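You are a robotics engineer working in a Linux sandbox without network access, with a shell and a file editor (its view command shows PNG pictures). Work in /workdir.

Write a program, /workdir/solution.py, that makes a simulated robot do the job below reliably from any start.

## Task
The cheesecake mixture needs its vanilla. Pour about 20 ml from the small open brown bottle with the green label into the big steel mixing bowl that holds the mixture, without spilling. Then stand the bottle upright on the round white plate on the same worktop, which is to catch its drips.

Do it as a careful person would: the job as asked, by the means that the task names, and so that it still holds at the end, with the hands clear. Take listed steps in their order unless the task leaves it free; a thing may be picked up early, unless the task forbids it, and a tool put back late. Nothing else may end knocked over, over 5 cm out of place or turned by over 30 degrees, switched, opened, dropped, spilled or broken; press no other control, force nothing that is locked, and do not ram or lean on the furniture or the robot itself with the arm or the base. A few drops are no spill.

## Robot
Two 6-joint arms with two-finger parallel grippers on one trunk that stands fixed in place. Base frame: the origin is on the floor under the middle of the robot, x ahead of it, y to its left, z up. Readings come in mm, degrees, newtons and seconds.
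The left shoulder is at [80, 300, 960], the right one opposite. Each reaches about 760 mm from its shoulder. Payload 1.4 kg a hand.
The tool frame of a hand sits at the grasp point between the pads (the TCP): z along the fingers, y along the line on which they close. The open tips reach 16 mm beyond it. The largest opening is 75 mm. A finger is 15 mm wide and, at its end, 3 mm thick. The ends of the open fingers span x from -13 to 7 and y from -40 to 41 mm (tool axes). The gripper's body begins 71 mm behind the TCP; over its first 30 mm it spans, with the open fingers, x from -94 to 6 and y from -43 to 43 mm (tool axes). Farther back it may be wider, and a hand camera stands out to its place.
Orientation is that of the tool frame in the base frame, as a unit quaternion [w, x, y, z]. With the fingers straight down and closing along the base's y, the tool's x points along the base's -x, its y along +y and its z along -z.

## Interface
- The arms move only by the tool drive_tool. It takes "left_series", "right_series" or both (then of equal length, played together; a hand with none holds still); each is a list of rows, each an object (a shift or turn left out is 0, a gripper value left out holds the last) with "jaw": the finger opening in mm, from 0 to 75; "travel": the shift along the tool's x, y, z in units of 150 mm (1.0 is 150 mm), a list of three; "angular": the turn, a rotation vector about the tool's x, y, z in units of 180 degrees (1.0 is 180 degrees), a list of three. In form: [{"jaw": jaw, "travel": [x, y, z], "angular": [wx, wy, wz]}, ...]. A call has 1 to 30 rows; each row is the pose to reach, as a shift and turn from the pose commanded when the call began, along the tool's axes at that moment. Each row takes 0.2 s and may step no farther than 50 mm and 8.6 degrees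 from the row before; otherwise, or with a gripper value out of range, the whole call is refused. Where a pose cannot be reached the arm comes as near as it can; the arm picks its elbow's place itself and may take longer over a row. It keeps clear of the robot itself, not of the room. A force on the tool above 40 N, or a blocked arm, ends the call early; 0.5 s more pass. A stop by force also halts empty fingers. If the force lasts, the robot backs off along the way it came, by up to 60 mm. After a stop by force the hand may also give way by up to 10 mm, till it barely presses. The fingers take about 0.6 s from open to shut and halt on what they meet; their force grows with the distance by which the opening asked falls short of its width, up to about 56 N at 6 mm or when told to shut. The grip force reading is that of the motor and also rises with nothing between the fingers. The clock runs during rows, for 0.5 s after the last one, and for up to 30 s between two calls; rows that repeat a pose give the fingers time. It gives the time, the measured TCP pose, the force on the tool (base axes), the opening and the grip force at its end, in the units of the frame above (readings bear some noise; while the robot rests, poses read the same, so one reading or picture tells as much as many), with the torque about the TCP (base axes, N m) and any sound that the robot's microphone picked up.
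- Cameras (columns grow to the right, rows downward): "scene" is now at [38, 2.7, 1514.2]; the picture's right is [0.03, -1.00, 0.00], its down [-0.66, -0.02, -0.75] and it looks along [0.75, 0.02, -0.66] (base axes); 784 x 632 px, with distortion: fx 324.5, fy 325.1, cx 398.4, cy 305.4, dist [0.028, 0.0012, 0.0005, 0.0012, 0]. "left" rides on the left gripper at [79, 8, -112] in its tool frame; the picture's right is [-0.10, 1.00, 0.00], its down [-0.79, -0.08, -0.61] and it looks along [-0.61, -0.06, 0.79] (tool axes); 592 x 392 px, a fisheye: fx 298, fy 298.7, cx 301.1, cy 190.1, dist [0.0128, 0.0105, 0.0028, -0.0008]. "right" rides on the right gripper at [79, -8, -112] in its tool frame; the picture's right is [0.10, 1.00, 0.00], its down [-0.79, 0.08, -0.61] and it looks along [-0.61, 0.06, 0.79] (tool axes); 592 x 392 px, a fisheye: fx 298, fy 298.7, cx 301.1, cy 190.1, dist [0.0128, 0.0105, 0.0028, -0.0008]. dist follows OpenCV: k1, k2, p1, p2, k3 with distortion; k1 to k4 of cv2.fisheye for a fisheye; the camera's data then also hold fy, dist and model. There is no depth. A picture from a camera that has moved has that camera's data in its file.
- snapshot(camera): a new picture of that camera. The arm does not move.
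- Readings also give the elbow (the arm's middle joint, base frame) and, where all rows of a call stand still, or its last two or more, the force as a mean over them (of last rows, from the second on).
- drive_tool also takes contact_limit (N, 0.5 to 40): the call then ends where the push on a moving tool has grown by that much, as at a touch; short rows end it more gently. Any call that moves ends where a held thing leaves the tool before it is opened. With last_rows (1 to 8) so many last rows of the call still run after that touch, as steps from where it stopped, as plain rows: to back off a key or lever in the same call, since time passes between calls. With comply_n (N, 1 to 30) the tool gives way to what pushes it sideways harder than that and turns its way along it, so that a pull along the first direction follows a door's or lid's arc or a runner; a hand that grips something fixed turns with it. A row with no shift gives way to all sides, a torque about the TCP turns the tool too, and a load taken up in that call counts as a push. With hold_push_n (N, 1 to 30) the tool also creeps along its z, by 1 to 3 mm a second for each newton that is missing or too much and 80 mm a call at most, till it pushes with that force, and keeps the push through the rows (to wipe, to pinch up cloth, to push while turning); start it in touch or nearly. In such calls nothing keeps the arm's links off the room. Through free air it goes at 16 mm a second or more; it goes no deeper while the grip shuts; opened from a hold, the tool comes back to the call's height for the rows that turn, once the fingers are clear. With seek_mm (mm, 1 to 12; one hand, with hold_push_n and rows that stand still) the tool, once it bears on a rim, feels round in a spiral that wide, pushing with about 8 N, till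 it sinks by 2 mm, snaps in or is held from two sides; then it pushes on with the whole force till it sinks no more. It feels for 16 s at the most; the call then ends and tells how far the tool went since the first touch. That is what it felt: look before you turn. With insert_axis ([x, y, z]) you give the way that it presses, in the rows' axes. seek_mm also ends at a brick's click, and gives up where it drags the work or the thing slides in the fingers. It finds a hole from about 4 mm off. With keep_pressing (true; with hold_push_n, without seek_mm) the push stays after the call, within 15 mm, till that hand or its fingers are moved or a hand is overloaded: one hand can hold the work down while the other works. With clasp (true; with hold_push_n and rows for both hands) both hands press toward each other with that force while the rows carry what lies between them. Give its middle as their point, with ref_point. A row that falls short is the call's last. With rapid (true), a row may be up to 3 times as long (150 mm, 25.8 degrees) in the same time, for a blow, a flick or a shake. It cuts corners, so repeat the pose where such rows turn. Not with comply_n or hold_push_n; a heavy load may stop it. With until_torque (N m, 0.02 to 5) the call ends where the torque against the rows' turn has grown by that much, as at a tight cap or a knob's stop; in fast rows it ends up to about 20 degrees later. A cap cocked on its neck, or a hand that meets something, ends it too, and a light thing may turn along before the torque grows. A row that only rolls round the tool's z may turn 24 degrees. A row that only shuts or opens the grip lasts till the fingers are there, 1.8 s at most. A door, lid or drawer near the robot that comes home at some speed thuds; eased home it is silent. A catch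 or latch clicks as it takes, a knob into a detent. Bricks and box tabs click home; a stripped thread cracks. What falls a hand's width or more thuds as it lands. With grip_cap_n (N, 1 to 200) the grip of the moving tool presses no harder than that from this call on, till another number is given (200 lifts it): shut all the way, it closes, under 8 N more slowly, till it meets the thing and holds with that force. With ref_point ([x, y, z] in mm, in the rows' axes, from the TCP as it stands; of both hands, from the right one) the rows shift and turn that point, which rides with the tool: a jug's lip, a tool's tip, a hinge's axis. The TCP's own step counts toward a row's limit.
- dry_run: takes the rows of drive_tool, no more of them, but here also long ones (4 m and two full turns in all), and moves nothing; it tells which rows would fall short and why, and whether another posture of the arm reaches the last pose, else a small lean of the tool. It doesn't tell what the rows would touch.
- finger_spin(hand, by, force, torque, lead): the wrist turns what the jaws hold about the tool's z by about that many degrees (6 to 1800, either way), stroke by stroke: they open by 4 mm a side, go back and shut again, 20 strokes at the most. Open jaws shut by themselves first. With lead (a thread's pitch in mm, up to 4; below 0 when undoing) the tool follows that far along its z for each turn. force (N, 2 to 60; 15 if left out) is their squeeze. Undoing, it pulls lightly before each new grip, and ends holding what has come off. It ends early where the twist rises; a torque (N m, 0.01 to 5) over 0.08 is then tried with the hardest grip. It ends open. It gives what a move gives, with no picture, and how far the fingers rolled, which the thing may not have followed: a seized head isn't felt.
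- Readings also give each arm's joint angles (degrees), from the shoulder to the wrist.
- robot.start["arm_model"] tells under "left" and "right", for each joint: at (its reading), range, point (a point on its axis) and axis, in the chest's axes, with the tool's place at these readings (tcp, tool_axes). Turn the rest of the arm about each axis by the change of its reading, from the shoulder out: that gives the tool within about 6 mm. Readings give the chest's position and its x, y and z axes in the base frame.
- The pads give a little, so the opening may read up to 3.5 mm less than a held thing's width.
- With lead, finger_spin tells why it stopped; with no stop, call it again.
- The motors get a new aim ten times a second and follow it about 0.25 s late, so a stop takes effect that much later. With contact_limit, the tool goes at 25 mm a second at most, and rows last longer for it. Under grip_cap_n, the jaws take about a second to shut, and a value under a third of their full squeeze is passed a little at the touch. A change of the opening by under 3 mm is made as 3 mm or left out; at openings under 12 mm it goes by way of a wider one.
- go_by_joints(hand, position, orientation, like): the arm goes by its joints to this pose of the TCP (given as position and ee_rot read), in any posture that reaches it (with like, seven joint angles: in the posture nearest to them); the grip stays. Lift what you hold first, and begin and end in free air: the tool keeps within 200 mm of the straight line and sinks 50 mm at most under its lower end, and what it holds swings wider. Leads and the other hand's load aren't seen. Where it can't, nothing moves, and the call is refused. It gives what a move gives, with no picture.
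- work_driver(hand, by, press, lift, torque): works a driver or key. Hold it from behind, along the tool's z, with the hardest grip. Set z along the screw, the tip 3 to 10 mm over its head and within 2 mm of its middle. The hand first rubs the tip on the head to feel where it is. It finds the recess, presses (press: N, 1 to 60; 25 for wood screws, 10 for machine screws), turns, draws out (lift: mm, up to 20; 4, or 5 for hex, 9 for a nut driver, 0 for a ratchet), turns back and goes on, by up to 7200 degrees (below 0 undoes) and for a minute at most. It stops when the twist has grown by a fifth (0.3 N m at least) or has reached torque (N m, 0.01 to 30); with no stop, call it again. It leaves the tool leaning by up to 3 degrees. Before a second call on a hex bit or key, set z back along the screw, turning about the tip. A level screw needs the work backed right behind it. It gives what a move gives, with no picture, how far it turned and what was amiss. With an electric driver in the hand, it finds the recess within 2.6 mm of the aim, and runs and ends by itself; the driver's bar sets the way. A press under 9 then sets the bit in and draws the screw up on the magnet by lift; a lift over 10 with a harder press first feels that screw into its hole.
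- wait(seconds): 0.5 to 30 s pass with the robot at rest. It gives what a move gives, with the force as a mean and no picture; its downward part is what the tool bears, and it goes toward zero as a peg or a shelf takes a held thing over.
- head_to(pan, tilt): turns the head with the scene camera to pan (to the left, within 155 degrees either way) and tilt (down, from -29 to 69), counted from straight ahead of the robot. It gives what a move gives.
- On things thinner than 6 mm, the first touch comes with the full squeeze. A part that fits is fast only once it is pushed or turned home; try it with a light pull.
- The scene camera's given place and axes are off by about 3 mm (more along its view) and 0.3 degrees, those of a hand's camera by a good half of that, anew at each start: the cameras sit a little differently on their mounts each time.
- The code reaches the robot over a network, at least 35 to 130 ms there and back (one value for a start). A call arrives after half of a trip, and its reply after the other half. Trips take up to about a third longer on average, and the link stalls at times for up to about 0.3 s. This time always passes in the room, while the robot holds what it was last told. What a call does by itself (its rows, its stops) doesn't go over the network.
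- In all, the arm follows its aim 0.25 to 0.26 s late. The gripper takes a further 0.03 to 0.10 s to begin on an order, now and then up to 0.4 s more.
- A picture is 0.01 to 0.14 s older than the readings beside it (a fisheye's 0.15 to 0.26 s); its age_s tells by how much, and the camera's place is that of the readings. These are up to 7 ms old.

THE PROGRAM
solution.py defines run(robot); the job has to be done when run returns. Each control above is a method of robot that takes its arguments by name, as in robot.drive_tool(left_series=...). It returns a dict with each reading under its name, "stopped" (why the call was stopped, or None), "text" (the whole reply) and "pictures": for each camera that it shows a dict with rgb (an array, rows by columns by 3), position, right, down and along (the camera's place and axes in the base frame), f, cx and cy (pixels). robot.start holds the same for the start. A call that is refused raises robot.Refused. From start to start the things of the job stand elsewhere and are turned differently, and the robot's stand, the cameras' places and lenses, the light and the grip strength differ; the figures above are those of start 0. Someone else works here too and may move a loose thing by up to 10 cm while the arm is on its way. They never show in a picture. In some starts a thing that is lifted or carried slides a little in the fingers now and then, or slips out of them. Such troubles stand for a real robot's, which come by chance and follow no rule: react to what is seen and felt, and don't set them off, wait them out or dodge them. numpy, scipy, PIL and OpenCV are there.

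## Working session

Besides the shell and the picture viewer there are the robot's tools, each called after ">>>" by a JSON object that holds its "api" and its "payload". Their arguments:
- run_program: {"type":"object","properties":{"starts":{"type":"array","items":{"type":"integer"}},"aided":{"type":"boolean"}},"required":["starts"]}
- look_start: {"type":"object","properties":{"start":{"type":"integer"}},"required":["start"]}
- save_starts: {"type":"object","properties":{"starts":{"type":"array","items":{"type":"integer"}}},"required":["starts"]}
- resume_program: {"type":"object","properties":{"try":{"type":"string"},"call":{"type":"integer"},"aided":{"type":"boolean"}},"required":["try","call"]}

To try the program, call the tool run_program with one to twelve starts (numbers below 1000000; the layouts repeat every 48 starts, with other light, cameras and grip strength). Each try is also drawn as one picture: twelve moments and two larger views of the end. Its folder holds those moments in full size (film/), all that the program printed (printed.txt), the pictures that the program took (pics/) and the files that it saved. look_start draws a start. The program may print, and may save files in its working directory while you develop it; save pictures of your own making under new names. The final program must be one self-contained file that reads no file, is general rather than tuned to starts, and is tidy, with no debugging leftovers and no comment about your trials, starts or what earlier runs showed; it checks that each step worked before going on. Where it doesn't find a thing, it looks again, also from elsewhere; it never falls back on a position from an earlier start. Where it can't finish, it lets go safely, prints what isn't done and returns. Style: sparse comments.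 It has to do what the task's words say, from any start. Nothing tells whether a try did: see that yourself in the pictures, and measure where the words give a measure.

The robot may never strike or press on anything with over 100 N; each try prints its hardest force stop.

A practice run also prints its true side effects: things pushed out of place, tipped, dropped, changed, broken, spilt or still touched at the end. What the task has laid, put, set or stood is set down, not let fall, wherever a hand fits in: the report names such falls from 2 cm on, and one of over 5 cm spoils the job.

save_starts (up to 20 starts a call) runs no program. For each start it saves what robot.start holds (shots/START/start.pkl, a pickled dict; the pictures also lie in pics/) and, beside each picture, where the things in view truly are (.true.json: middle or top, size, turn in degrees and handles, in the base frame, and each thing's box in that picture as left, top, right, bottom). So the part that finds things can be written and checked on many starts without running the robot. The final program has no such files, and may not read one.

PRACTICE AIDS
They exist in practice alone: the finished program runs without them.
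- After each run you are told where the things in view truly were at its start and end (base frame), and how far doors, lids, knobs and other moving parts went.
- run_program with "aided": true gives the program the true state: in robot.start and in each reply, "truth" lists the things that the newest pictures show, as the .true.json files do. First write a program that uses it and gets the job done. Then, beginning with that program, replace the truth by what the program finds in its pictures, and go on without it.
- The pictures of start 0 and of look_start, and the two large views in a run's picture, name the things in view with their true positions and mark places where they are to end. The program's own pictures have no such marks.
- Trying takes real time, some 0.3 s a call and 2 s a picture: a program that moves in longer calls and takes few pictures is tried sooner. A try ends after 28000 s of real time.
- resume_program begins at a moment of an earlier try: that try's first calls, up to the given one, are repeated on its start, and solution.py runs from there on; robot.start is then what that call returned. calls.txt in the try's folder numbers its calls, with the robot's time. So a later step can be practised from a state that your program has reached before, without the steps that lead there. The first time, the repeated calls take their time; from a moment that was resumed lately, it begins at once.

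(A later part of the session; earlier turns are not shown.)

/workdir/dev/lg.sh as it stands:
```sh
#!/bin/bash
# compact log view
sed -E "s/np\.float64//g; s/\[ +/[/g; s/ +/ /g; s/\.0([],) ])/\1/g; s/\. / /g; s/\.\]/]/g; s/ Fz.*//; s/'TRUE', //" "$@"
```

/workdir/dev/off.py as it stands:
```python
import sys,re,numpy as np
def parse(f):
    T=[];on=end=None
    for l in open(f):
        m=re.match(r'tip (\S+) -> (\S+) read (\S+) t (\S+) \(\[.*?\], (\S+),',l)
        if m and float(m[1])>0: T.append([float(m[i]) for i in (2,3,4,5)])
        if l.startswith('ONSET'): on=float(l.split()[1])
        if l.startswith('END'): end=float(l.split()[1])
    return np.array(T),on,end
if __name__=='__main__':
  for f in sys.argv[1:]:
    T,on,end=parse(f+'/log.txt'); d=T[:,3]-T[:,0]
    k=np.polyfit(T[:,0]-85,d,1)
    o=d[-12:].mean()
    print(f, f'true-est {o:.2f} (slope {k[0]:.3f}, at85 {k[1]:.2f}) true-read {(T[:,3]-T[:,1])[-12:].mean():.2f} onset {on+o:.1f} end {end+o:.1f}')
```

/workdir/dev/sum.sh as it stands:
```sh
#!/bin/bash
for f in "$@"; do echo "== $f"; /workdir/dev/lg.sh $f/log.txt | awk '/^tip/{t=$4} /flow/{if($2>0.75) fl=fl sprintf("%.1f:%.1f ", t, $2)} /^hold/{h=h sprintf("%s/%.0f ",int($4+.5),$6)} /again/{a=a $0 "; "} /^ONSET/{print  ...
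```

>>> {"api": "run_program", "payload": {"starts": [1,2,3,9,12,43,5], "aided": true}}

```text
start 1: the program ran to its end; ended at 133 s after 178 calls; force stops 0; side effects: none; picture: runs/023_start1/film.png
truly, at the start (base frame, mm): vanilla extract bottle middle [549.0, 106.0, 962.0], turned -88.0 degrees; steel mixing bowl middle [685.0, 266.0, 973.0], turned -45.0 degrees; side plate middle [697.0, -187.0, 910.0], turned 126.0 degrees; hand mixer middle [463.0, 361.0, 1002.0], turned -26.0 degrees; beater middle [563.0, 294.0, 1057.0], turned 64.0 degrees; beater middle [579.0, 326.0, 1057.0], turned 64.0 degrees; front left ring key middle [678.0, 162.0, 903.0], slid to -0.0 (shut 0.0, open 2.0); back left ring key middle [697.0, 144.0, 903.0], slid to -0.0 (shut 0.0, open 2.0); front right ring key middle [715.0, 125.0, 903.0], slid to -0.0 (shut 0.0, open 2.0); back right ring key middle [733.0, 107.0, 903.0], slid to -0.0 (shut 0.0, open 2.0); right pan cupboard door middle [427.0, 321.0, 509.0], turned to 0.0 degrees (shut 0.0, open 92.0); hob minus key middle [759.0, 81.0, 903.0], slid to -0.0 (shut 0.0, open 2.0); bamboo chopping board middle [642.0, 542.0, 911.0], turned -47.0 degrees; hob plus key middle [779.0, 61.0, 903.0], slid to -0.0 (shut 0.0, open 2.0); strawberry middle [617.0, 589.0, 941.0], turned -25.0 degrees; top baking drawer middle [799.0, -170.0, 756.0], slid to 0.0 (shut 0.0, open 380.0)
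truly, at the end (base frame, mm): vanilla extract bottle middle [559.0, 113.0, 962.0], turned -88.0 degrees; steel mixing bowl middle [685.0, 266.0, 973.0], turned -45.0 degrees; side plate middle [697.0, -187.0, 910.0], turned 126.0 degrees; mixer speed switch middle [403.0, 390.0, 1014.0], slid to -0.0 (shut 0.0, open 21.0); hand mixer middle [463.0, 361.0, 1002.0], turned -26.0 degrees; beater middle [563.0, 294.0, 1057.0], turned 64.0 degrees; beater middle [579.0, 326.0, 1057.0], turned 64.0 degrees; front left ring key middle [678.0, 162.0, 903.0], slid to -0.0 (shut 0.0, open 2.0); back left ring key middle [697.0, 144.0, 903.0], slid to -0.0 (shut 0.0, open 2.0); front right ring key middle [715.0, 125.0, 903.0], slid to -0.0 (shut 0.0, open 2.0); dessert glass middle [414.0, 688.0, 941.0], turned -45.0 degrees; bamboo chopping board middle [642.0, 542.0, 911.0], turned -47.0 degrees
truly, parts that move: front left ring key slides from 0 (shut) to 2 (open) mm: -0 at the start, -0 to -0 on the way, -0 at the end; back left ring key slides from 0 (shut) to 2 (open) mm: -0 at the start, -0 to -0 on the way, -0 at the end; front right ring key slides from 0 (shut) to 2 (open) mm: -0 at the start, -0 to -0 on the way, -0 at the end; back right ring key slides from 0 (shut) to 2 (open) mm: -0 at the start, -0 to -0 on the way, -0 at the end; right pan cupboard door turns from 0 (shut) to 92 (open) degrees: 0 at the start, 0 to 0 on the way, 0 at the end; hob minus key slides from 0 (shut) to 2 (open) mm: -0 at the start, -0 to -0 on the way, -0 at the end; hob plus key slides from 0 (shut) to 2 (open) mm: -0 at the start, -0 to -0 on the way, -0 at the end; top baking drawer slides from 0 (shut) to 380 (open) mm: 0 at the start, 0 to 0 on the way, 0 at the end
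the bowl is not seen under the bottle; trying again
Not done: the bottle is not standing on the plate and the vanilla is not poured, because the left arm was stopped: stopped in row 1 (left hand): the arm was blocked; the commanded pose is now the measured one.

start 2: the program ran to its end; ended at 120 s after 223 calls; force stops 0; side effects: vanilla bottle tipped; spilled 48 ml or g; vanilla bottle is still touched; something was spilt; picture: runs/023_start2/film.png
truly, at the start (base frame, mm): vanilla extract bottle middle [581.0, 60.0, 962.0], turned -159.0 degrees; steel mixing bowl middle [685.0, 266.0, 973.0], turned -45.0 degrees; side plate middle [706.0, -228.0, 910.0], turned -146.0 degrees; hand mixer middle [463.0, 361.0, 1002.0], turned -26.0 degrees; beater middle [563.0, 294.0, 1057.0], turned 64.0 degrees; beater middle [579.0, 326.0, 1057.0], turned 64.0 degrees; front left ring key middle [678.0, 162.0, 903.0], slid to -0.0 (shut 0.0, open 2.0); back left ring key middle [697.0, 144.0, 903.0], slid to -0.0 (shut 0.0, open 2.0); front right ring key middle [715.0, 125.0, 903.0], slid to -0.0 (shut 0.0, open 2.0); right pan cupboard door middle [427.0, 321.0, 509.0], turned to 0.0 degrees (shut 0.0, open 92.0); bamboo chopping board middle [642.0, 542.0, 911.0], turned -47.0 degrees; strawberry middle [617.0, 589.0, 941.0], turned -25.0 degrees; top baking drawer middle [799.0, -170.0, 756.0], slid to 0.0 (shut 0.0, open 380.0)
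truly, at the end (base frame, mm): vanilla extract bottle middle [559.0, -55.0, 1212.0], turned -163.0 degrees; steel mixing bowl middle [685.0, 266.0, 973.0], turned -45.0 degrees; side plate middle [706.0, -228.0, 910.0], turned -146.0 degrees; beater middle [563.0, 294.0, 1057.0], turned 64.0 degrees; back right ring key middle [733.0, 107.0, 903.0], slid to -0.0 (shut 0.0, open 2.0); front right ring key middle [715.0, 125.0, 903.0], slid to -0.0 (shut 0.0, open 2.0); hob minus key middle [759.0, 81.0, 903.0], slid to -0.0 (shut 0.0, open 2.0); back left ring key middle [697.0, 144.0, 903.0], slid to -0.0 (shut 0.0, open 2.0); hob plus key middle [779.0, 61.0, 903.0], slid to -0.0 (shut 0.0, open 2.0); front left ring key middle [678.0, 162.0, 903.0], slid to -0.0 (shut 0.0, open 2.0); black bottle cap middle [820.0, -113.0, 908.0], turned -45.0 degrees; beater middle [579.0, 326.0, 1057.0], turned 64.0 degrees; hob power key middle [805.0, 35.0, 903.0], slid to -0.0 (shut 0.0, open 2.0)
truly, parts that move: front left ring key slides from 0 (shut) to 2 (open) mm: -0 at the start, -0 to -0 on the way, -0 at the end; back left ring key slides from 0 (shut) to 2 (open) mm: -0 at the start, -0 to -0 on the way, -0 at the end; front right ring key slides from 0 (shut) to 2 (open) mm: -0 at the start, -0 to -0 on the way, -0 at the end; right pan cupboard door turns from 0 (shut) to 92 (open) degrees: 0 at the start, 0 to 0 on the way, 0 at the end; top baking drawer slides from 0 (shut) to 380 (open) mm: 0 at the start, 0 to 0 on the way, 0 at the end; back right ring key slides from 0 (shut) to 2 (open) mm: -0 at the start, -0 to -0 on the way, -0 at the end; hob minus key slides from 0 (shut) to 2 (open) mm: -0 at the start, -0 to -0 on the way, -0 at the end; hob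 plus key slides from 0 (shut) to 2 (open) mm: -0 at the start, -0 to -0 on the way, -0 at the end
The vanilla is poured and the bottle stands on the plate.

start 3: the program ran to its end; ended at 122 s after 240 calls; force stops 0; side effects: vanilla bottle tipped; spilled 44 ml or g; vanilla bottle is still touched; something was spilt; picture: runs/023_start3/film.png
truly, at the start (base frame, mm): vanilla extract bottle middle [648.0, -40.0, 962.0], turned 86.0 degrees; steel mixing bowl middle [649.0, 231.0, 973.0], turned -45.0 degrees; side plate middle [614.0, -225.0, 910.0], turned -42.0 degrees; mixer speed switch middle [368.0, 355.0, 1014.0], slid to -0.0 (shut 0.0, open 21.0); hand mixer middle [428.0, 326.0, 1002.0], turned -26.0 degrees; beater middle [528.0, 258.0, 1057.0], turned 64.0 degrees; beater middle [543.0, 291.0, 1057.0], turned 64.0 degrees; front left ring key middle [643.0, 127.0, 903.0], slid to -0.0 (shut 0.0, open 2.0); right pan cupboard door middle [391.0, 286.0, 509.0], turned to 0.0 degrees (shut 0.0, open 92.0); back left ring key middle [661.0, 108.0, 903.0], slid to -0.0 (shut 0.0, open 2.0); top baking drawer middle [764.0, -205.0, 756.0], slid to 0.0 (shut 0.0, open 380.0); bamboo chopping board middle [607.0, 507.0, 911.0], turned -47.0 degrees; front right ring key middle [680.0, 90.0, 903.0], slid to -0.0 (shut 0.0, open 2.0); black bottle cap middle [785.0, -148.0, 908.0], turned -45.0 degrees; strawberry middle [582.0, 554.0, 941.0], turned -25.0 degrees; back right ring key middle [698.0, 71.0, 903.0], slid to -0.0 (shut 0.0, open 2.0)
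truly, at the end (base frame, mm): vanilla extract bottle middle [553.0, -88.0, 1198.0], turned -85.0 degrees; steel mixing bowl middle [649.0, 231.0, 973.0], turned -45.0 degrees; side plate middle [614.0, -225.0, 910.0], turned -42.0 degrees; beater middle [528.0, 258.0, 1057.0], turned 64.0 degrees; back right ring key middle [698.0, 71.0, 903.0], slid to -0.0 (shut 0.0, open 2.0); hob minus key middle [724.0, 45.0, 903.0], slid to -0.0 (shut 0.0, open 2.0); front right ring key middle [680.0, 90.0, 903.0], slid to -0.0 (shut 0.0, open 2.0); hob plus key middle [744.0, 25.0, 903.0], slid to -0.0 (shut 0.0, open 2.0); back left ring key middle [661.0, 108.0, 903.0], slid to -0.0 (shut 0.0, open 2.0); black bottle cap middle [785.0, -148.0, 908.0], turned -45.0 degrees; hob power key middle [770.0, -1.0, 903.0], slid to -0.0 (shut 0.0, open 2.0); front left ring key middle [643.0, 127.0, 903.0], slid to -0.0 (shut 0.0, open 2.0); beater middle [543.0, 291.0, 1057.0], turned 64.0 degrees
truly, parts that move: mixer speed switch slides from 0 (shut) to 21 (open) mm: -0 at the start, -0 to -0 on the way, -0 at the end; front left ring key slides from 0 (shut) to 2 (open) mm: -0 at the start, -0 to -0 on the way, -0 at the end; right pan cupboard door turns from 0 (shut) to 92 (open) degrees: 0 at the start, 0 to 0 on the way, 0 at the end; back left ring key slides from 0 (shut) to 2 (open) mm: -0 at the start, -0 to -0 on the way, -0 at the end; top baking drawer slides from 0 (shut) to 380 (open) mm: 0 at the start, 0 to 0 on the way, 0 at the end; front right ring key slides from 0 (shut) to 2 (open) mm: -0 at the start, -0 to -0 on the way, -0 at the end; back right ring key slides from 0 (shut) to 2 (open) mm: -0 at the start, -0 to -0 on the way, -0 at the end; hob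 minus key slides from 0 (shut) to 2 (open) mm: -0 at the start, -0 to -0 on the way, -0 at the end
The vanilla is poured and the bottle stands on the plate.

start 9: the program ran to its end; ended at 137 s after 228 calls; force stops 0; side effects: vanilla bottle tipped; spilled 56 ml or g; vanilla bottle is still touched; something was spilt; picture: runs/023_start9/film.png
truly, at the start (base frame, mm): vanilla extract bottle middle [586.0, -47.0, 962.0], turned 159.0 degrees; steel mixing bowl middle [685.0, 266.0, 973.0], turned -45.0 degrees; side plate middle [668.0, -209.0, 910.0], turned 130.0 degrees; hand mixer middle [463.0, 361.0, 1002.0], turned -26.0 degrees; beater middle [563.0, 294.0, 1057.0], turned 64.0 degrees; beater middle [579.0, 326.0, 1057.0], turned 64.0 degrees; front left ring key middle [678.0, 162.0, 903.0], slid to -0.0 (shut 0.0, open 2.0); back left ring key middle [697.0, 144.0, 903.0], slid to -0.0 (shut 0.0, open 2.0); front right ring key middle [715.0, 125.0, 903.0], slid to -0.0 (shut 0.0, open 2.0); back right ring key middle [733.0, 107.0, 903.0], slid to -0.0 (shut 0.0, open 2.0); right pan cupboard door middle [427.0, 321.0, 509.0], turned to 0.0 degrees (shut 0.0, open 92.0); hob minus key middle [759.0, 81.0, 903.0], slid to -0.0 (shut 0.0, open 2.0); bamboo chopping board middle [642.0, 542.0, 911.0], turned -47.0 degrees; hob plus key middle [779.0, 61.0, 903.0], slid to -0.0 (shut 0.0, open 2.0); strawberry middle [617.0, 589.0, 941.0], turned -25.0 degrees; top baking drawer middle [799.0, -170.0, 756.0], slid to 0.0 (shut 0.0, open 380.0)
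truly, at the end (base frame, mm): vanilla extract bottle middle [590.0, -62.0, 1202.0], turned -164.0 degrees; steel mixing bowl middle [685.0, 266.0, 973.0], turned -45.0 degrees; side plate middle [668.0, -209.0, 910.0], turned 130.0 degrees; hob minus key middle [759.0, 81.0, 903.0], slid to -0.0 (shut 0.0, open 2.0); back right ring key middle [733.0, 107.0, 903.0], slid to -0.0 (shut 0.0, open 2.0); black bottle cap middle [820.0, -113.0, 908.0], turned -45.0 degrees; beater middle [563.0, 294.0, 1057.0], turned 64.0 degrees; hob plus key middle [779.0, 61.0, 903.0], slid to -0.0 (shut 0.0, open 2.0); front right ring key middle [715.0, 125.0, 903.0], slid to -0.0 (shut 0.0, open 2.0); back left ring key middle [697.0, 144.0, 903.0], slid to -0.0 (shut 0.0, open 2.0); hob power key middle [805.0, 35.0, 903.0], slid to -0.0 (shut 0.0, open 2.0); front left ring key middle [678.0, 162.0, 903.0], slid to -0.0 (shut 0.0, open 2.0); beater middle [579.0, 326.0, 1057.0], turned 64.0 degrees
truly, parts that move: front left ring key slides from 0 (shut) to 2 (open) mm: -0 at the start, -0 to -0 on the way, -0 at the end; back left ring key slides from 0 (shut) to 2 (open) mm: -0 at the start, -0 to -0 on the way, -0 at the end; front right ring key slides from 0 (shut) to 2 (open) mm: -0 at the start, -0 to -0 on the way, -0 at the end; back right ring key slides from 0 (shut) to 2 (open) mm: -0 at the start, -0 to -0 on the way, -0 at the end; right pan cupboard door turns from 0 (shut) to 92 (open) degrees: 0 at the start, 0 to 0 on the way, 0 at the end; hob minus key slides from 0 (shut) to 2 (open) mm: -0 at the start, -0 to -0 on the way, -0 at the end; hob plus key slides from 0 (shut) to 2 (open) mm: -0 at the start, -0 to -0 on the way, -0 at the end; top baking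 drawer slides from 0 (shut) to 380 (open) mm: 0 at the start, 0 to 0 on the way, 0 at the end
The vanilla is poured and the bottle stands on the plate.

start 12: the program ran to its end; ended at 129 s after 302 calls; force stops 0; side effects: vanilla bottle tipped; spilled 40 ml or g; vanilla bottle is still touched; something was spilt; picture: runs/023_start12/film.png
truly, at the start (base frame, mm): vanilla extract bottle middle [563.0, 55.0, 962.0], turned 173.0 degrees; steel mixing bowl middle [720.0, 302.0, 973.0], turned -45.0 degrees; side plate middle [692.0, -132.0, 910.0], turned -152.0 degrees; mixer speed switch middle [438.0, 425.0, 1014.0], slid to -0.0 (shut 0.0, open 21.0); hand mixer middle [498.0, 397.0, 1002.0], turned -26.0 degrees; beater eject button middle [444.0, 423.0, 1062.0], slid to -0.0 (shut 0.0, open 5.0); beater middle [599.0, 329.0, 1057.0], turned 64.0 degrees; beater middle [614.0, 361.0, 1057.0], turned 64.0 degrees; right pan cupboard door middle [462.0, 357.0, 509.0], turned to 0.0 degrees (shut 0.0, open 92.0); front left ring key middle [713.0, 197.0, 903.0], slid to -0.0 (shut 0.0, open 2.0); back left ring key middle [732.0, 179.0, 903.0], slid to -0.0 (shut 0.0, open 2.0); dessert glass middle [449.0, 723.0, 941.0], turned -45.0 degrees
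truly, at the end (base frame, mm): vanilla extract bottle middle [631.0, -17.0, 1197.0], turned -169.0 degrees; steel mixing bowl middle [720.0, 302.0, 973.0], turned -45.0 degrees; side plate middle [692.0, -132.0, 910.0], turned -152.0 degrees; hob minus key middle [795.0, 116.0, 903.0], slid to -0.0 (shut 0.0, open 2.0); back right ring key middle [769.0, 142.0, 903.0], slid to -0.0 (shut 0.0, open 2.0); black bottle cap middle [856.0, -78.0, 908.0], turned -45.0 degrees; hob plus key middle [815.0, 96.0, 903.0], slid to -0.0 (shut 0.0, open 2.0); front right ring key middle [750.0, 161.0, 903.0], slid to -0.0 (shut 0.0, open 2.0); beater middle [599.0, 329.0, 1057.0], turned 64.0 degrees; back left ring key middle [732.0, 179.0, 903.0], slid to -0.0 (shut 0.0, open 2.0); hob power key middle [841.0, 70.0, 903.0], slid to -0.0 (shut 0.0, open 2.0); front left ring key middle [713.0, 197.0, 903.0], slid to -0.0 (shut 0.0, open 2.0); beater middle [614.0, 361.0, 1057.0], turned 64.0 degrees
truly, parts that move: mixer speed switch slides from 0 (shut) to 21 (open) mm: -0 at the start, -0 to -0 on the way, -0 at the end; beater eject button slides from 0 (shut) to 5 (open) mm: -0 at the start, -0 to -0 on the way, -0 at the end; right pan cupboard door turns from 0 (shut) to 92 (open) degrees: 0 at the start, 0 to 0 on the way, 0 at the end; front left ring key slides from 0 (shut) to 2 (open) mm: -0 at the start, -0 to -0 on the way, -0 at the end; back left ring key slides from 0 (shut) to 2 (open) mm: -0 at the start, -0 to -0 on the way, -0 at the end; front right ring key slides from 0 (shut) to 2 (open) mm: -0 at the start, -0 to -0 on the way, -0 at the end; back right ring key slides from 0 (shut) to 2 (open) mm: -0 at the start, -0 to -0 on the way, -0 at the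 end; hob minus key slides from 0 (shut) to 2 (open) mm: -0 at the start, -0 to -0 on the way, -0 at the end
The vanilla is poured and the bottle stands on the plate.

start 43: the program ran to its end; ended at 124 s after 166 calls; force stops 0; side effects: vanilla bottle tipped; spilled 60 ml or g; vanilla bottle is still touched; something was spilt; picture: runs/023_start43/film.png
truly, at the start (base frame, mm): vanilla extract bottle middle [667.0, 1.0, 962.0], turned -100.0 degrees; steel mixing bowl middle [685.0, 266.0, 973.0], turned -45.0 degrees; side plate middle [704.0, -246.0, 910.0], turned 30.0 degrees; hand mixer middle [463.0, 361.0, 1002.0], turned -26.0 degrees; beater middle [563.0, 294.0, 1057.0], turned 64.0 degrees; beater middle [579.0, 326.0, 1057.0], turned 64.0 degrees; front left ring key middle [678.0, 162.0, 903.0], slid to -0.0 (shut 0.0, open 2.0); back left ring key middle [697.0, 144.0, 903.0], slid to -0.0 (shut 0.0, open 2.0); front right ring key middle [715.0, 125.0, 903.0], slid to -0.0 (shut 0.0, open 2.0); back right ring key middle [733.0, 107.0, 903.0], slid to -0.0 (shut 0.0, open 2.0); right pan cupboard door middle [427.0, 321.0, 509.0], turned to 0.0 degrees (shut 0.0, open 92.0); hob minus key middle [759.0, 81.0, 903.0], slid to -0.0 (shut 0.0, open 2.0); bamboo chopping board middle [642.0, 542.0, 911.0], turned -47.0 degrees; hob plus key middle [779.0, 61.0, 903.0], slid to -0.0 (shut 0.0, open 2.0); strawberry middle [617.0, 589.0, 941.0], turned -25.0 degrees; top baking drawer middle [799.0, -170.0, 756.0], slid to 0.0 (shut 0.0, open 380.0)
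truly, at the end (base frame, mm): vanilla extract bottle middle [609.0, -61.0, 1191.0], turned 105.0 degrees; steel mixing bowl middle [685.0, 266.0, 973.0], turned -45.0 degrees; side plate middle [704.0, -246.0, 910.0], turned 30.0 degrees; black bottle cap middle [820.0, -113.0, 908.0], turned -45.0 degrees; hob minus key middle [759.0, 81.0, 903.0], slid to -0.0 (shut 0.0, open 2.0); hob plus key middle [779.0, 61.0, 903.0], slid to -0.0 (shut 0.0, open 2.0); back right ring key middle [733.0, 107.0, 903.0], slid to -0.0 (shut 0.0, open 2.0); front right ring key middle [715.0, 125.0, 903.0], slid to -0.0 (shut 0.0, open 2.0); hob power key middle [805.0, 35.0, 903.0], slid to -0.0 (shut 0.0, open 2.0); back left ring key middle [697.0, 144.0, 903.0], slid to -0.0 (shut 0.0, open 2.0); beater middle [563.0, 294.0, 1057.0], turned 64.0 degrees; front left ring key middle [678.0, 162.0, 903.0], slid to -0.0 (shut 0.0, open 2.0); beater middle [579.0, 326.0, 1057.0], turned 64.0 degrees; mixer cord middle [881.0, 151.0, 909.0]
truly, parts that move: front left ring key slides from 0 (shut) to 2 (open) mm: -0 at the start, -0 to -0 on the way, -0 at the end; back left ring key slides from 0 (shut) to 2 (open) mm: -0 at the start, -0 to -0 on the way, -0 at the end; front right ring key slides from 0 (shut) to 2 (open) mm: -0 at the start, -0 to -0 on the way, -0 at the end; back right ring key slides from 0 (shut) to 2 (open) mm: -0 at the start, -0 to -0 on the way, -0 at the end; right pan cupboard door turns from 0 (shut) to 92 (open) degrees: 0 at the start, 0 to 0 on the way, 0 at the end; hob minus key slides from 0 (shut) to 2 (open) mm: -0 at the start, -0 to -0 on the way, -0 at the end; hob plus key slides from 0 (shut) to 2 (open) mm: -0 at the start, -0 to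 -0 on the way, -0 at the end; top baking drawer slides from 0 (shut) to 380 (open) mm: 0 at the start, 0 to 0 on the way, 0 at the end
The vanilla is poured and the bottle stands on the plate.

start 5: the program ran to its end; ended at 138 s after 339 calls; force stops 0; side effects: vanilla bottle tipped; spilled 38 ml or g; vanilla bottle is still touched; something was spilt; picture: runs/023_start5/film.png
truly, at the start (base frame, mm): vanilla extract bottle middle [470.0, -83.0, 962.0], turned -130.0 degrees; steel mixing bowl middle [649.0, 231.0, 973.0], turned -45.0 degrees; side plate middle [626.0, -228.0, 910.0], turned -18.0 degrees; mixer speed switch middle [368.0, 355.0, 1014.0], slid to -0.0 (shut 0.0, open 21.0); hand mixer middle [428.0, 326.0, 1002.0], turned -26.0 degrees; beater middle [528.0, 258.0, 1057.0], turned 64.0 degrees; beater middle [543.0, 291.0, 1057.0], turned 64.0 degrees; front left ring key middle [643.0, 127.0, 903.0], slid to -0.0 (shut 0.0, open 2.0); back left ring key middle [661.0, 108.0, 903.0], slid to -0.0 (shut 0.0, open 2.0); right pan cupboard door middle [391.0, 286.0, 509.0], turned to 0.0 degrees (shut 0.0, open 92.0); top baking drawer middle [764.0, -205.0, 756.0], slid to 0.0 (shut 0.0, open 380.0); bamboo chopping board middle [607.0, 507.0, 911.0], turned -47.0 degrees; front right ring key middle [680.0, 90.0, 903.0], slid to -0.0 (shut 0.0, open 2.0); dessert glass middle [378.0, 653.0, 941.0], turned -45.0 degrees; black bottle cap middle [785.0, -148.0, 908.0], turned -45.0 degrees; strawberry middle [582.0, 554.0, 941.0], turned -25.0 degrees
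truly, at the end (base frame, mm): vanilla extract bottle middle [564.0, -95.0, 1191.0], turned 113.0 degrees; steel mixing bowl middle [649.0, 231.0, 973.0], turned -45.0 degrees; side plate middle [626.0, -228.0, 910.0], turned -18.0 degrees; black bottle cap middle [785.0, -148.0, 908.0], turned -45.0 degrees; hob minus key middle [724.0, 45.0, 903.0], slid to -0.0 (shut 0.0, open 2.0); back right ring key middle [698.0, 71.0, 903.0], slid to -0.0 (shut 0.0, open 2.0); hob plus key middle [744.0, 25.0, 903.0], slid to -0.0 (shut 0.0, open 2.0); front right ring key middle [680.0, 90.0, 903.0], slid to -0.0 (shut 0.0, open 2.0); hob power key middle [770.0, -1.0, 903.0], slid to -0.0 (shut 0.0, open 2.0); back left ring key middle [661.0, 108.0, 903.0], slid to -0.0 (shut 0.0, open 2.0); beater middle [528.0, 258.0, 1057.0], turned 64.0 degrees; front left ring key middle [643.0, 127.0, 903.0], slid to -0.0 (shut 0.0, open 2.0); beater middle [543.0, 291.0, 1057.0], turned 64.0 degrees
truly, parts that move: mixer speed switch slides from 0 (shut) to 21 (open) mm: -0 at the start, -0 to -0 on the way, -0 at the end; front left ring key slides from 0 (shut) to 2 (open) mm: -0 at the start, -0 to -0 on the way, -0 at the end; back left ring key slides from 0 (shut) to 2 (open) mm: -0 at the start, -0 to -0 on the way, -0 at the end; right pan cupboard door turns from 0 (shut) to 92 (open) degrees: 0 at the start, 0 to 0 on the way, 0 at the end; top baking drawer slides from 0 (shut) to 380 (open) mm: 0 at the start, 0 to 0 on the way, 0 at the end; front right ring key slides from 0 (shut) to 2 (open) mm: -0 at the start, -0 to -0 on the way, -0 at the end; back right ring key slides from 0 (shut) to 2 (open) mm: -0 at the start, -0 to -0 on the way, -0 at the end; hob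 minus key slides from 0 (shut) to 2 (open) mm: -0 at the start, -0 to -0 on the way, -0 at the end
The vanilla is poured and the bottle stands on the plate.
```

```bash
cd /workdir; dev/sum.sh runs/023_* | cut -c1-200; python3 dev/off.py runs/023_start{2,3,9,12,43,5}; dev/lg.sh runs/023_start1/log.txt | grep -vE "^take [012]|^locate|^down" | cut -c1-175 | tail -32
```

```text
== runs/023_start1
 LOST the bowl is not seen under the bottle ([687,137,1136],68,1085) | t 27.8 p [676 132 1167] gap 48.6
 ODD ['stops so far: 1','stopped in row 1 (left hand): the arm was blocked; the commanded pose is now the measured one']
 ODD ['stops so far: 1']
 ODD ['stops so far: 1']
 ODD ['stops so far: 1']
 ODD ['stops so far: 1']
 ODD ['stops so far: 1']
 ODD ['stops so far: 1']
 ODD ['stops so far: 1']
 ODD ['stops so far: 1']
 ODD ['stops so far: 1']
 ODD ['stops so far: 1']
 ODD ['stops so far: 1']
 ODD ['stops so far: 1']
 ODD ['stops so far: 1']
 ODD ['stops so far: 1']
 ODD ['stops so far: 1']
 ODD ['stops so far: 1']
 FAILED the left arm was stopped: stopped in row 1 (left hand): the arm was blocked; the commanded pose is now the measured one
 52/29 52/29 52/29 54/30 52/30 53/29 53/29 54/29 54/29 54/29 54/28 54/28 54/30 54/30 
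 bowl again [19 -15 121] 0.33; bowl again [12 -21 122] 0.4; 
== runs/023_start12
 86.3:4.3 86.4:3.8 ONSET 86.18 error -0.07
 END 90.8 goal 90.86 89.6
 ODD ['left hand out of reach,approached as far as the arm can: row 3 (row 3: the arm is stretched; short by 9 mm and 0 degrees)']
 50/27 50/27 50/27 49/26 49/26 
 bowl again [-1 -6 119] 0.42; 
== runs/023_start2
 82.3:4.5 83.0:5.5 ONSET 82.02 error 1.42
 END 86.5 goal 86.52 80.5
 ODD ["left hand out of reach,approached as far as the arm can: row 2 (row 2: the arm can't take that pose from this posture; short by 23 mm and 0 degrees)"]
 51/26 51/28 51/28 51/29 51/30 
 bowl again [-16 -3 122] 0.45; 
== runs/023_start3
 83.0:2.3 83.2:2.7 ONSET 82.73 error 1.6
 END 87.44 goal 87.28 82.1
 53/26 53/26 53/27 53/26 54/27 
 bowl again [-4 -7 117] 0.52; 
== runs/023_start43
 83.6:2.4 84.1:2.8 ONSET 83.36 error -1.4
 END 87.58 goal 87.76 84.0
 ODD ['left hand out of reach,approached as far as the arm can: row 4 (row 4: the arm is stretched; short by 17 mm and 0 degrees)']
 53/26 52/28 55/28 56/29 56/29 
 bowl again [7 -8 124] 0.41; 
== runs/023_start5
 88.1:1.9 88.5:4.5 ONSET 87.65 error -1.12
 END 92.35 goal 92.36 97.2
 50/26 49/27 49/27 50/26 50/28 
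 bowl again [1 -9 125] 0.49; 
== runs/023_start9
 82.3:1.7 83.8:3.0 ONSET 82.09 error 0.56
 END 86.57 goal 86.53 96.3
 ODD ['left hand out of reach,approached as far as the arm can: row 2 (row 2: the arm is stretched; short by 11 mm and 0 degrees)']
 54/27 54/28 54/28 54/28 53/28 
 bowl again [2 -8 119] 0.46; 
runs/023_start2 true-est 2.61 (slope 0.107, at85 2.80) true-read 0.33 onset 84.6 end 89.1
runs/023_start3 true-est 2.10 (slope 0.004, at85 2.12) true-read -1.05 onset 84.8 end 89.5
runs/023_start9 true-est 1.07 (slope 0.058, at85 1.22) true-read 1.45 onset 83.2 end 87.6
runs/023_start12 true-est -0.18 (slope 0.008, at85 -0.16) true-read -0.00 onset 86.0 end 90.6
runs/023_start43 true-est -1.77 (slope -0.032, at85 -1.82) true-read -1.39 onset 81.6 end 85.8
runs/023_start5 true-est -1.32 (slope -0.003, at85 -1.36) true-read -2.99 onset 86.3 end 91.0
 flow 0.39 of 1 [0.8 0.6 0.5 0.6 0.7 0.5 0.5 0.5 0.7 0.5] 0.4
tip 0.40 -> 83.03 read 88.73 t 98.5 ([682, 128, 1149], 81, 1108) [15.2 28.8 64.4 12.2 101.3 102.4]
 flow 0.42 of 1 [1 0.7 0.6 0.5 0.5 0.6 0.7 0.6 0.6 0.8] 0.4
tip 0.40 -> 83.03 read 88.73 t 101.4 ([681, 128, 1149], 81, 1108) [15.2 28.8 64.4 12.2 101.3 102.4]
 flow 0.45 of 1 [0.9 0.6 0.7 0.5 0.7 0.7 0.9 0.7 0.6 0.5] 0.4
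tip 0.40 -> 83.67 read 89.33 t 104.4 ([682, 128, 1150], 81, 1109) [15.2 28.7 64.4 12.2 101.3 103.1]
 flow 0.39 of 1 [0.8 0.6 0.5 0.6 0.7 0.5 0.6 0.5 0.5 0.5] 0.4
ODD ['stops so far: 1', 'stopped in row 1 (left hand): the arm was blocked; the commanded pose is now the measured one']
ODD ['stops so far: 1']
tip -16.23 -> 65.49 read 71.60 t 109.4 ([674, 131, 1124], 64, 1070) [15.3 29 64.9 14.6 101.3 84.6]
ODD ['stops so far: 1']
back | t 113.2 p [661 80 1178] err [-1 2 -6] [0.2 0.2 0.1] q [22 38 43 29 112 76] gap 48.6
ODD ['stops so far: 1']
back | t 116.5 p [547 107 1143] err [1 -0 -11] [0.1 0.8 0.2] q [27 18 67 34 114 23] gap 48.6
hold 1.29 h 54 pitch 29.7 lip [-62.8 -5.4 -30.8] read [551 104 1152] (([557, 114, 1125], 2, [1063, 1188]))
safe spot [554 111 900]
hold 1.28 h 54 pitch 30.1 lip [-62.6 -5 -31.5] read [551 105 1152] (([557, 114, 1125], 2, [1063, 1188]))
ODD ['stops so far: 1']
ODD ['stops so far: 1']
ODD ['stops so far: 1']
ODD ['stops so far: 1']
ODD ['stops so far: 1']
ODD ['stops so far: 1']
ODD ['stops so far: 1']
ODD ['stops so far: 1']
ODD ['stops so far: 1']
ODD ['stops so far: 1']
ODD ['stops so far: 1']
backed | t 129.2 p [508 108 983] err [11 -3 2] [-0.3 -1.6 -0.3] q [30 10 115 -6 116 23] gap 74.5
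ODD ['stops so far: 1']
ODD ['stops so far: 1']
FAILED the left arm was stopped: stopped in row 1 (left hand): the arm was blocked; the commanded pose is now the measured one
```

```bash
cd /workdir && cat dev/base.py
```

```text
from contextlib import suppress

import cv2
import numpy as np
from scipy.spatial.transform import Rotation as Rot

UP = np.array([0.0, 0.0, 1.0])
WORKTOP = 900.0
BOTTLE_R, BOTTLE_H, NECK_H, STRIPES, STRIPE_W = 24.3, 124.0, 102.0, (10.6, 62.2), 4.4
BOWL_R, RIM_W, RIM_Z = 142.0, 12.0, WORKTOP + 141.0
PLATE_R, PLATE_RIM_Z, PLATE_WELL_Z = 99.0, WORKTOP + 19.0, WORKTOP + 9.0
SURE, LIKELY, BOTTLE_SEEN, PLATE_SEEN, BOWL_SEEN = 0.95, 0.78, 0.53, 0.38, 0.35
POUR_BEARING, LIP_OFFSET, POUR_Z = 110.0, np.array([-35.0, -62.0, 0.0]), RIM_Z + 105.0
DOSE, CARRY = 20.0, 45.0
HEAD_POSES = [(0, 42), (15, 48), (-15, 48), (0, 32)]


class Failed(Exception):
    """The job cannot go on."""


class Retry(Exception):
    """Something is not as expected: make the bottle safe, look again and take it anew."""


def unit(v):
    return np.asarray(v, float) / np.linalg.norm(v, axis=-1, keepdims=True)


def flat(v):
    return np.array([v[0], v[1], 0.0])


def apart(a, b):
    return np.linalg.norm(flat(a - b))


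def heading(deg):
    return np.array([np.cos(np.radians(deg)), np.sin(np.radians(deg)), 0.0])


def bearing(v):
    return np.degrees(np.arctan2(v[1], v[0]))


def turn(vector):
    return Rot.from_rotvec(vector).as_matrix()


def turn_of(R):
    return Rot.from_matrix(R).as_rotvec()


def turn_between(a, b):
    normal = np.cross(unit(a), unit(b))
    return turn(normal / np.sinc(angle_between(a, b) / 180))


def angle_between(a, b):
    return np.degrees(np.arccos(np.clip(unit(a) @ unit(b), -1, 1)))


def grip_frame(axis, to_hand, pitch):
    """Tool axes for a side grip on something with this axis, the fingers pitched toward its foot."""
    to_hand = unit(to_hand - (to_hand @ axis) * axis)
    c, s = np.cos(np.radians(pitch)), np.sin(np.radians(pitch))
    x, z = s * to_hand - c * axis, -c * to_hand - s * axis
    return np.array([x, np.cross(z, x), z]).T


class Arm:
    JOINTS = [0, 1, 3, 4, 5, 6]

    def __init__(self, start, name):
        m, j = start['arm_model'][name], self.JOINTS
        chest, axes = np.array(start['chest position']), np.array(start['chest axes'])
        self.at, self.range = np.array(m['at'])[j], np.array(m['range'])[j]
        self.points = np.array(m['point'])[j] @ axes + chest
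        self.axes = unit(np.array(m['axis'])[j] @ axes)
        self.tcp = np.array(m['tcp']) @ axes + chest
        self.R = Rot.from_matrix((np.array(m['tool_axes']) @ axes).T).as_matrix()
        self.shoulder = np.r_[self.points[0, :2], self.points[1, 2]]
        self.wrist = self.R.T @ (self.points[-1] - self.tcp)

    def forward(self, q):
        R, t, points, axes = np.eye(3), np.zeros(3), [], []
        for p, a, angle in zip(self.points, self.axes, np.radians(q - self.at)):
            points.append(R @ p + t)
            axes.append(R @ a)
            step = cv2.Rodrigues(a * angle)[0]
            t, R = t + R @ (p - step @ p), R @ step
        return R @ self.tcp + t, R @ self.R, np.array(points), np.array(axes)

    def solve(self, p, R, q, bend):
        low, high = self.range[:, 0] + 3, self.range[:, 1] - 3
        low[2] = bend
        q = np.clip(q, low, high)
        for _ in range(30):
            at, frame, points, axes = self.forward(q)
            miss = np.r_[p - at, 200 * cv2.Rodrigues(R @ frame.T)[0].ravel()]
            if np.linalg.norm(miss) < 0.5:
                return q
            J = np.vstack([np.cross(axes, at - points).T, 200 * axes.T])
            step = np.degrees(np.linalg.solve(J.T @ J + 25 * np.eye(6), J.T @ miss))
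            q = np.clip(q + step * min(1, 20 / np.abs(step).max()), low, high)
        return None


class Hand:
    def __init__(self, robot, name, pitch, height, short):
        self.robot, self.name = robot, name
        self.pitch, self.height, self.short = pitch, height, short
        self.arm = Arm(robot.start, name)
        self.read(robot.start)
        self.aim_p, self.aim_R = self.p, self.R
        self.jaw = float(np.clip(round(self.gap), 0, 75))
        self.held, self.width, self.offset = None, 0.0, np.zeros(3)
        self.vertical, self.roll_error = UP, np.eye(3)
        ahead = unit([1, -np.sign(self.arm.shoulder[1]) * 0.15, 0])
        self.rest = flat(self.arm.shoulder) + 245 * ahead + 990 * UP, grip_frame(UP, -ahead, 66)

    def read(self, reply):
        self.p = np.array(reply[self.name + '_position'], float)
        w, x, y, z = reply[self.name + '_ee_rot']
        self.R = Rot.from_quat([x, y, z, w]).as_matrix()
        self.q = np.array(reply[self.name + '_joint angles'])[Arm.JOINTS]
        self.gap, self.time = reply[self.name + '_finger_gap'], reply['time']
        self.last = reply  #DEV

    def reaches(self, p, R, bend=30):
        return any(self.arm.solve(p, R, q, bend) is not None for q in (self.q, self.arm.at))

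    def within_reach(self, p, R, bend=35):
        inward = unit(flat(self.arm.shoulder - p))
        for d in range(0, 300, 10):
            if self.reaches(p + d * inward, R, bend):
                return p + d * inward
        raise Failed(f'the {self.name} arm cannot reach a pose on its way')

    def series(self, poses):
        rows = [{'jaw': self.jaw,
                 'travel': (self.aim_R.T @ (p - self.aim_p) / 150).tolist(),
                 'angular': (turn_of(self.aim_R.T @ R) / np.pi).tolist()} for p, R in poses]
        return {self.name + '_series': rows}

    def play(self, poses, **options):
        lead, twist = self.aim_p - self.p, self.aim_R @ self.R.T
        reply = self.robot.drive_tool(**self.series(poses), **options)
        self.read(reply)
        odd = [l for l in reply['text'].split('\n') if not l.startswith(('left', 'right', 'time', 'chest', 'head')) or 'short' in l]  #DEV
        if odd: log('ODD', odd)  #DEV
        if reply['stopped']:
            self.aim_p, self.aim_R = self.p, self.R
        elif 'out of reach' in reply['text']:
            self.aim_p, self.aim_R = self.p + lead, twist @ self.R
        else:
            self.aim_p, self.aim_R = poses[-1]
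        if self.held and self.gap < self.width - 7:
            (base, axis), self.width = self.held, self.gap
            self.held = (base - (base @ axis + NECK_H) * axis, axis) if self.gap > 12 else None
            raise Retry('the bottle slid down to its neck' if self.held else 'the bottle slipped from the fingers')
        if reply['stopped']:
            raise Failed(f'the {self.name} arm was stopped: {reply["stopped"]}')
        return 'out of reach' not in reply['text']

    def command(self, p, R, mm=30, deg=6):
        p0, R0 = self.aim_p, self.aim_R
        w = turn_of(R @ R0.T)
        n = int(np.ceil(max(1, np.linalg.norm(p - p0) / mm, np.degrees(np.linalg.norm(w)) / deg)))
        poses = [(p0 + (p - p0) * k / n, turn(w * k / n) @ R0) for k in range(1, n + 1)]
        return all(self.play(poses[i:i + 30]) for i in range(0, n, 30))

    def shift(self, by, **pace):
        return self.command(self.aim_p + by, self.aim_R, **pace)

    def go(self, p, R, tries=1, near=4, **pace):
        """Bring the read pose to p, R; the command leads it by the sag and friction seen so far."""
        for attempt in range(tries):
            if attempt and np.linalg.norm(p - self.p) < near and np.linalg.norm(turn_of(R @ self.R.T)) < 0.025:
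                break
            self.command(p + self.aim_p - self.p, self.aim_R @ self.R.T @ R, **pace)

    def bottle(self):
        return self.p + self.R @ self.held[0], self.R @ self.held[1]

    def foot(self):
        """Where the held bottle's base is in the room, without the error that the readings had at the grasp."""
        return self.bottle()[0] - self.offset

    def set_jaw(self, jaw, rows=3):
        self.jaw = float(jaw)
        self.play([(self.aim_p, self.aim_R)] * rows)
```

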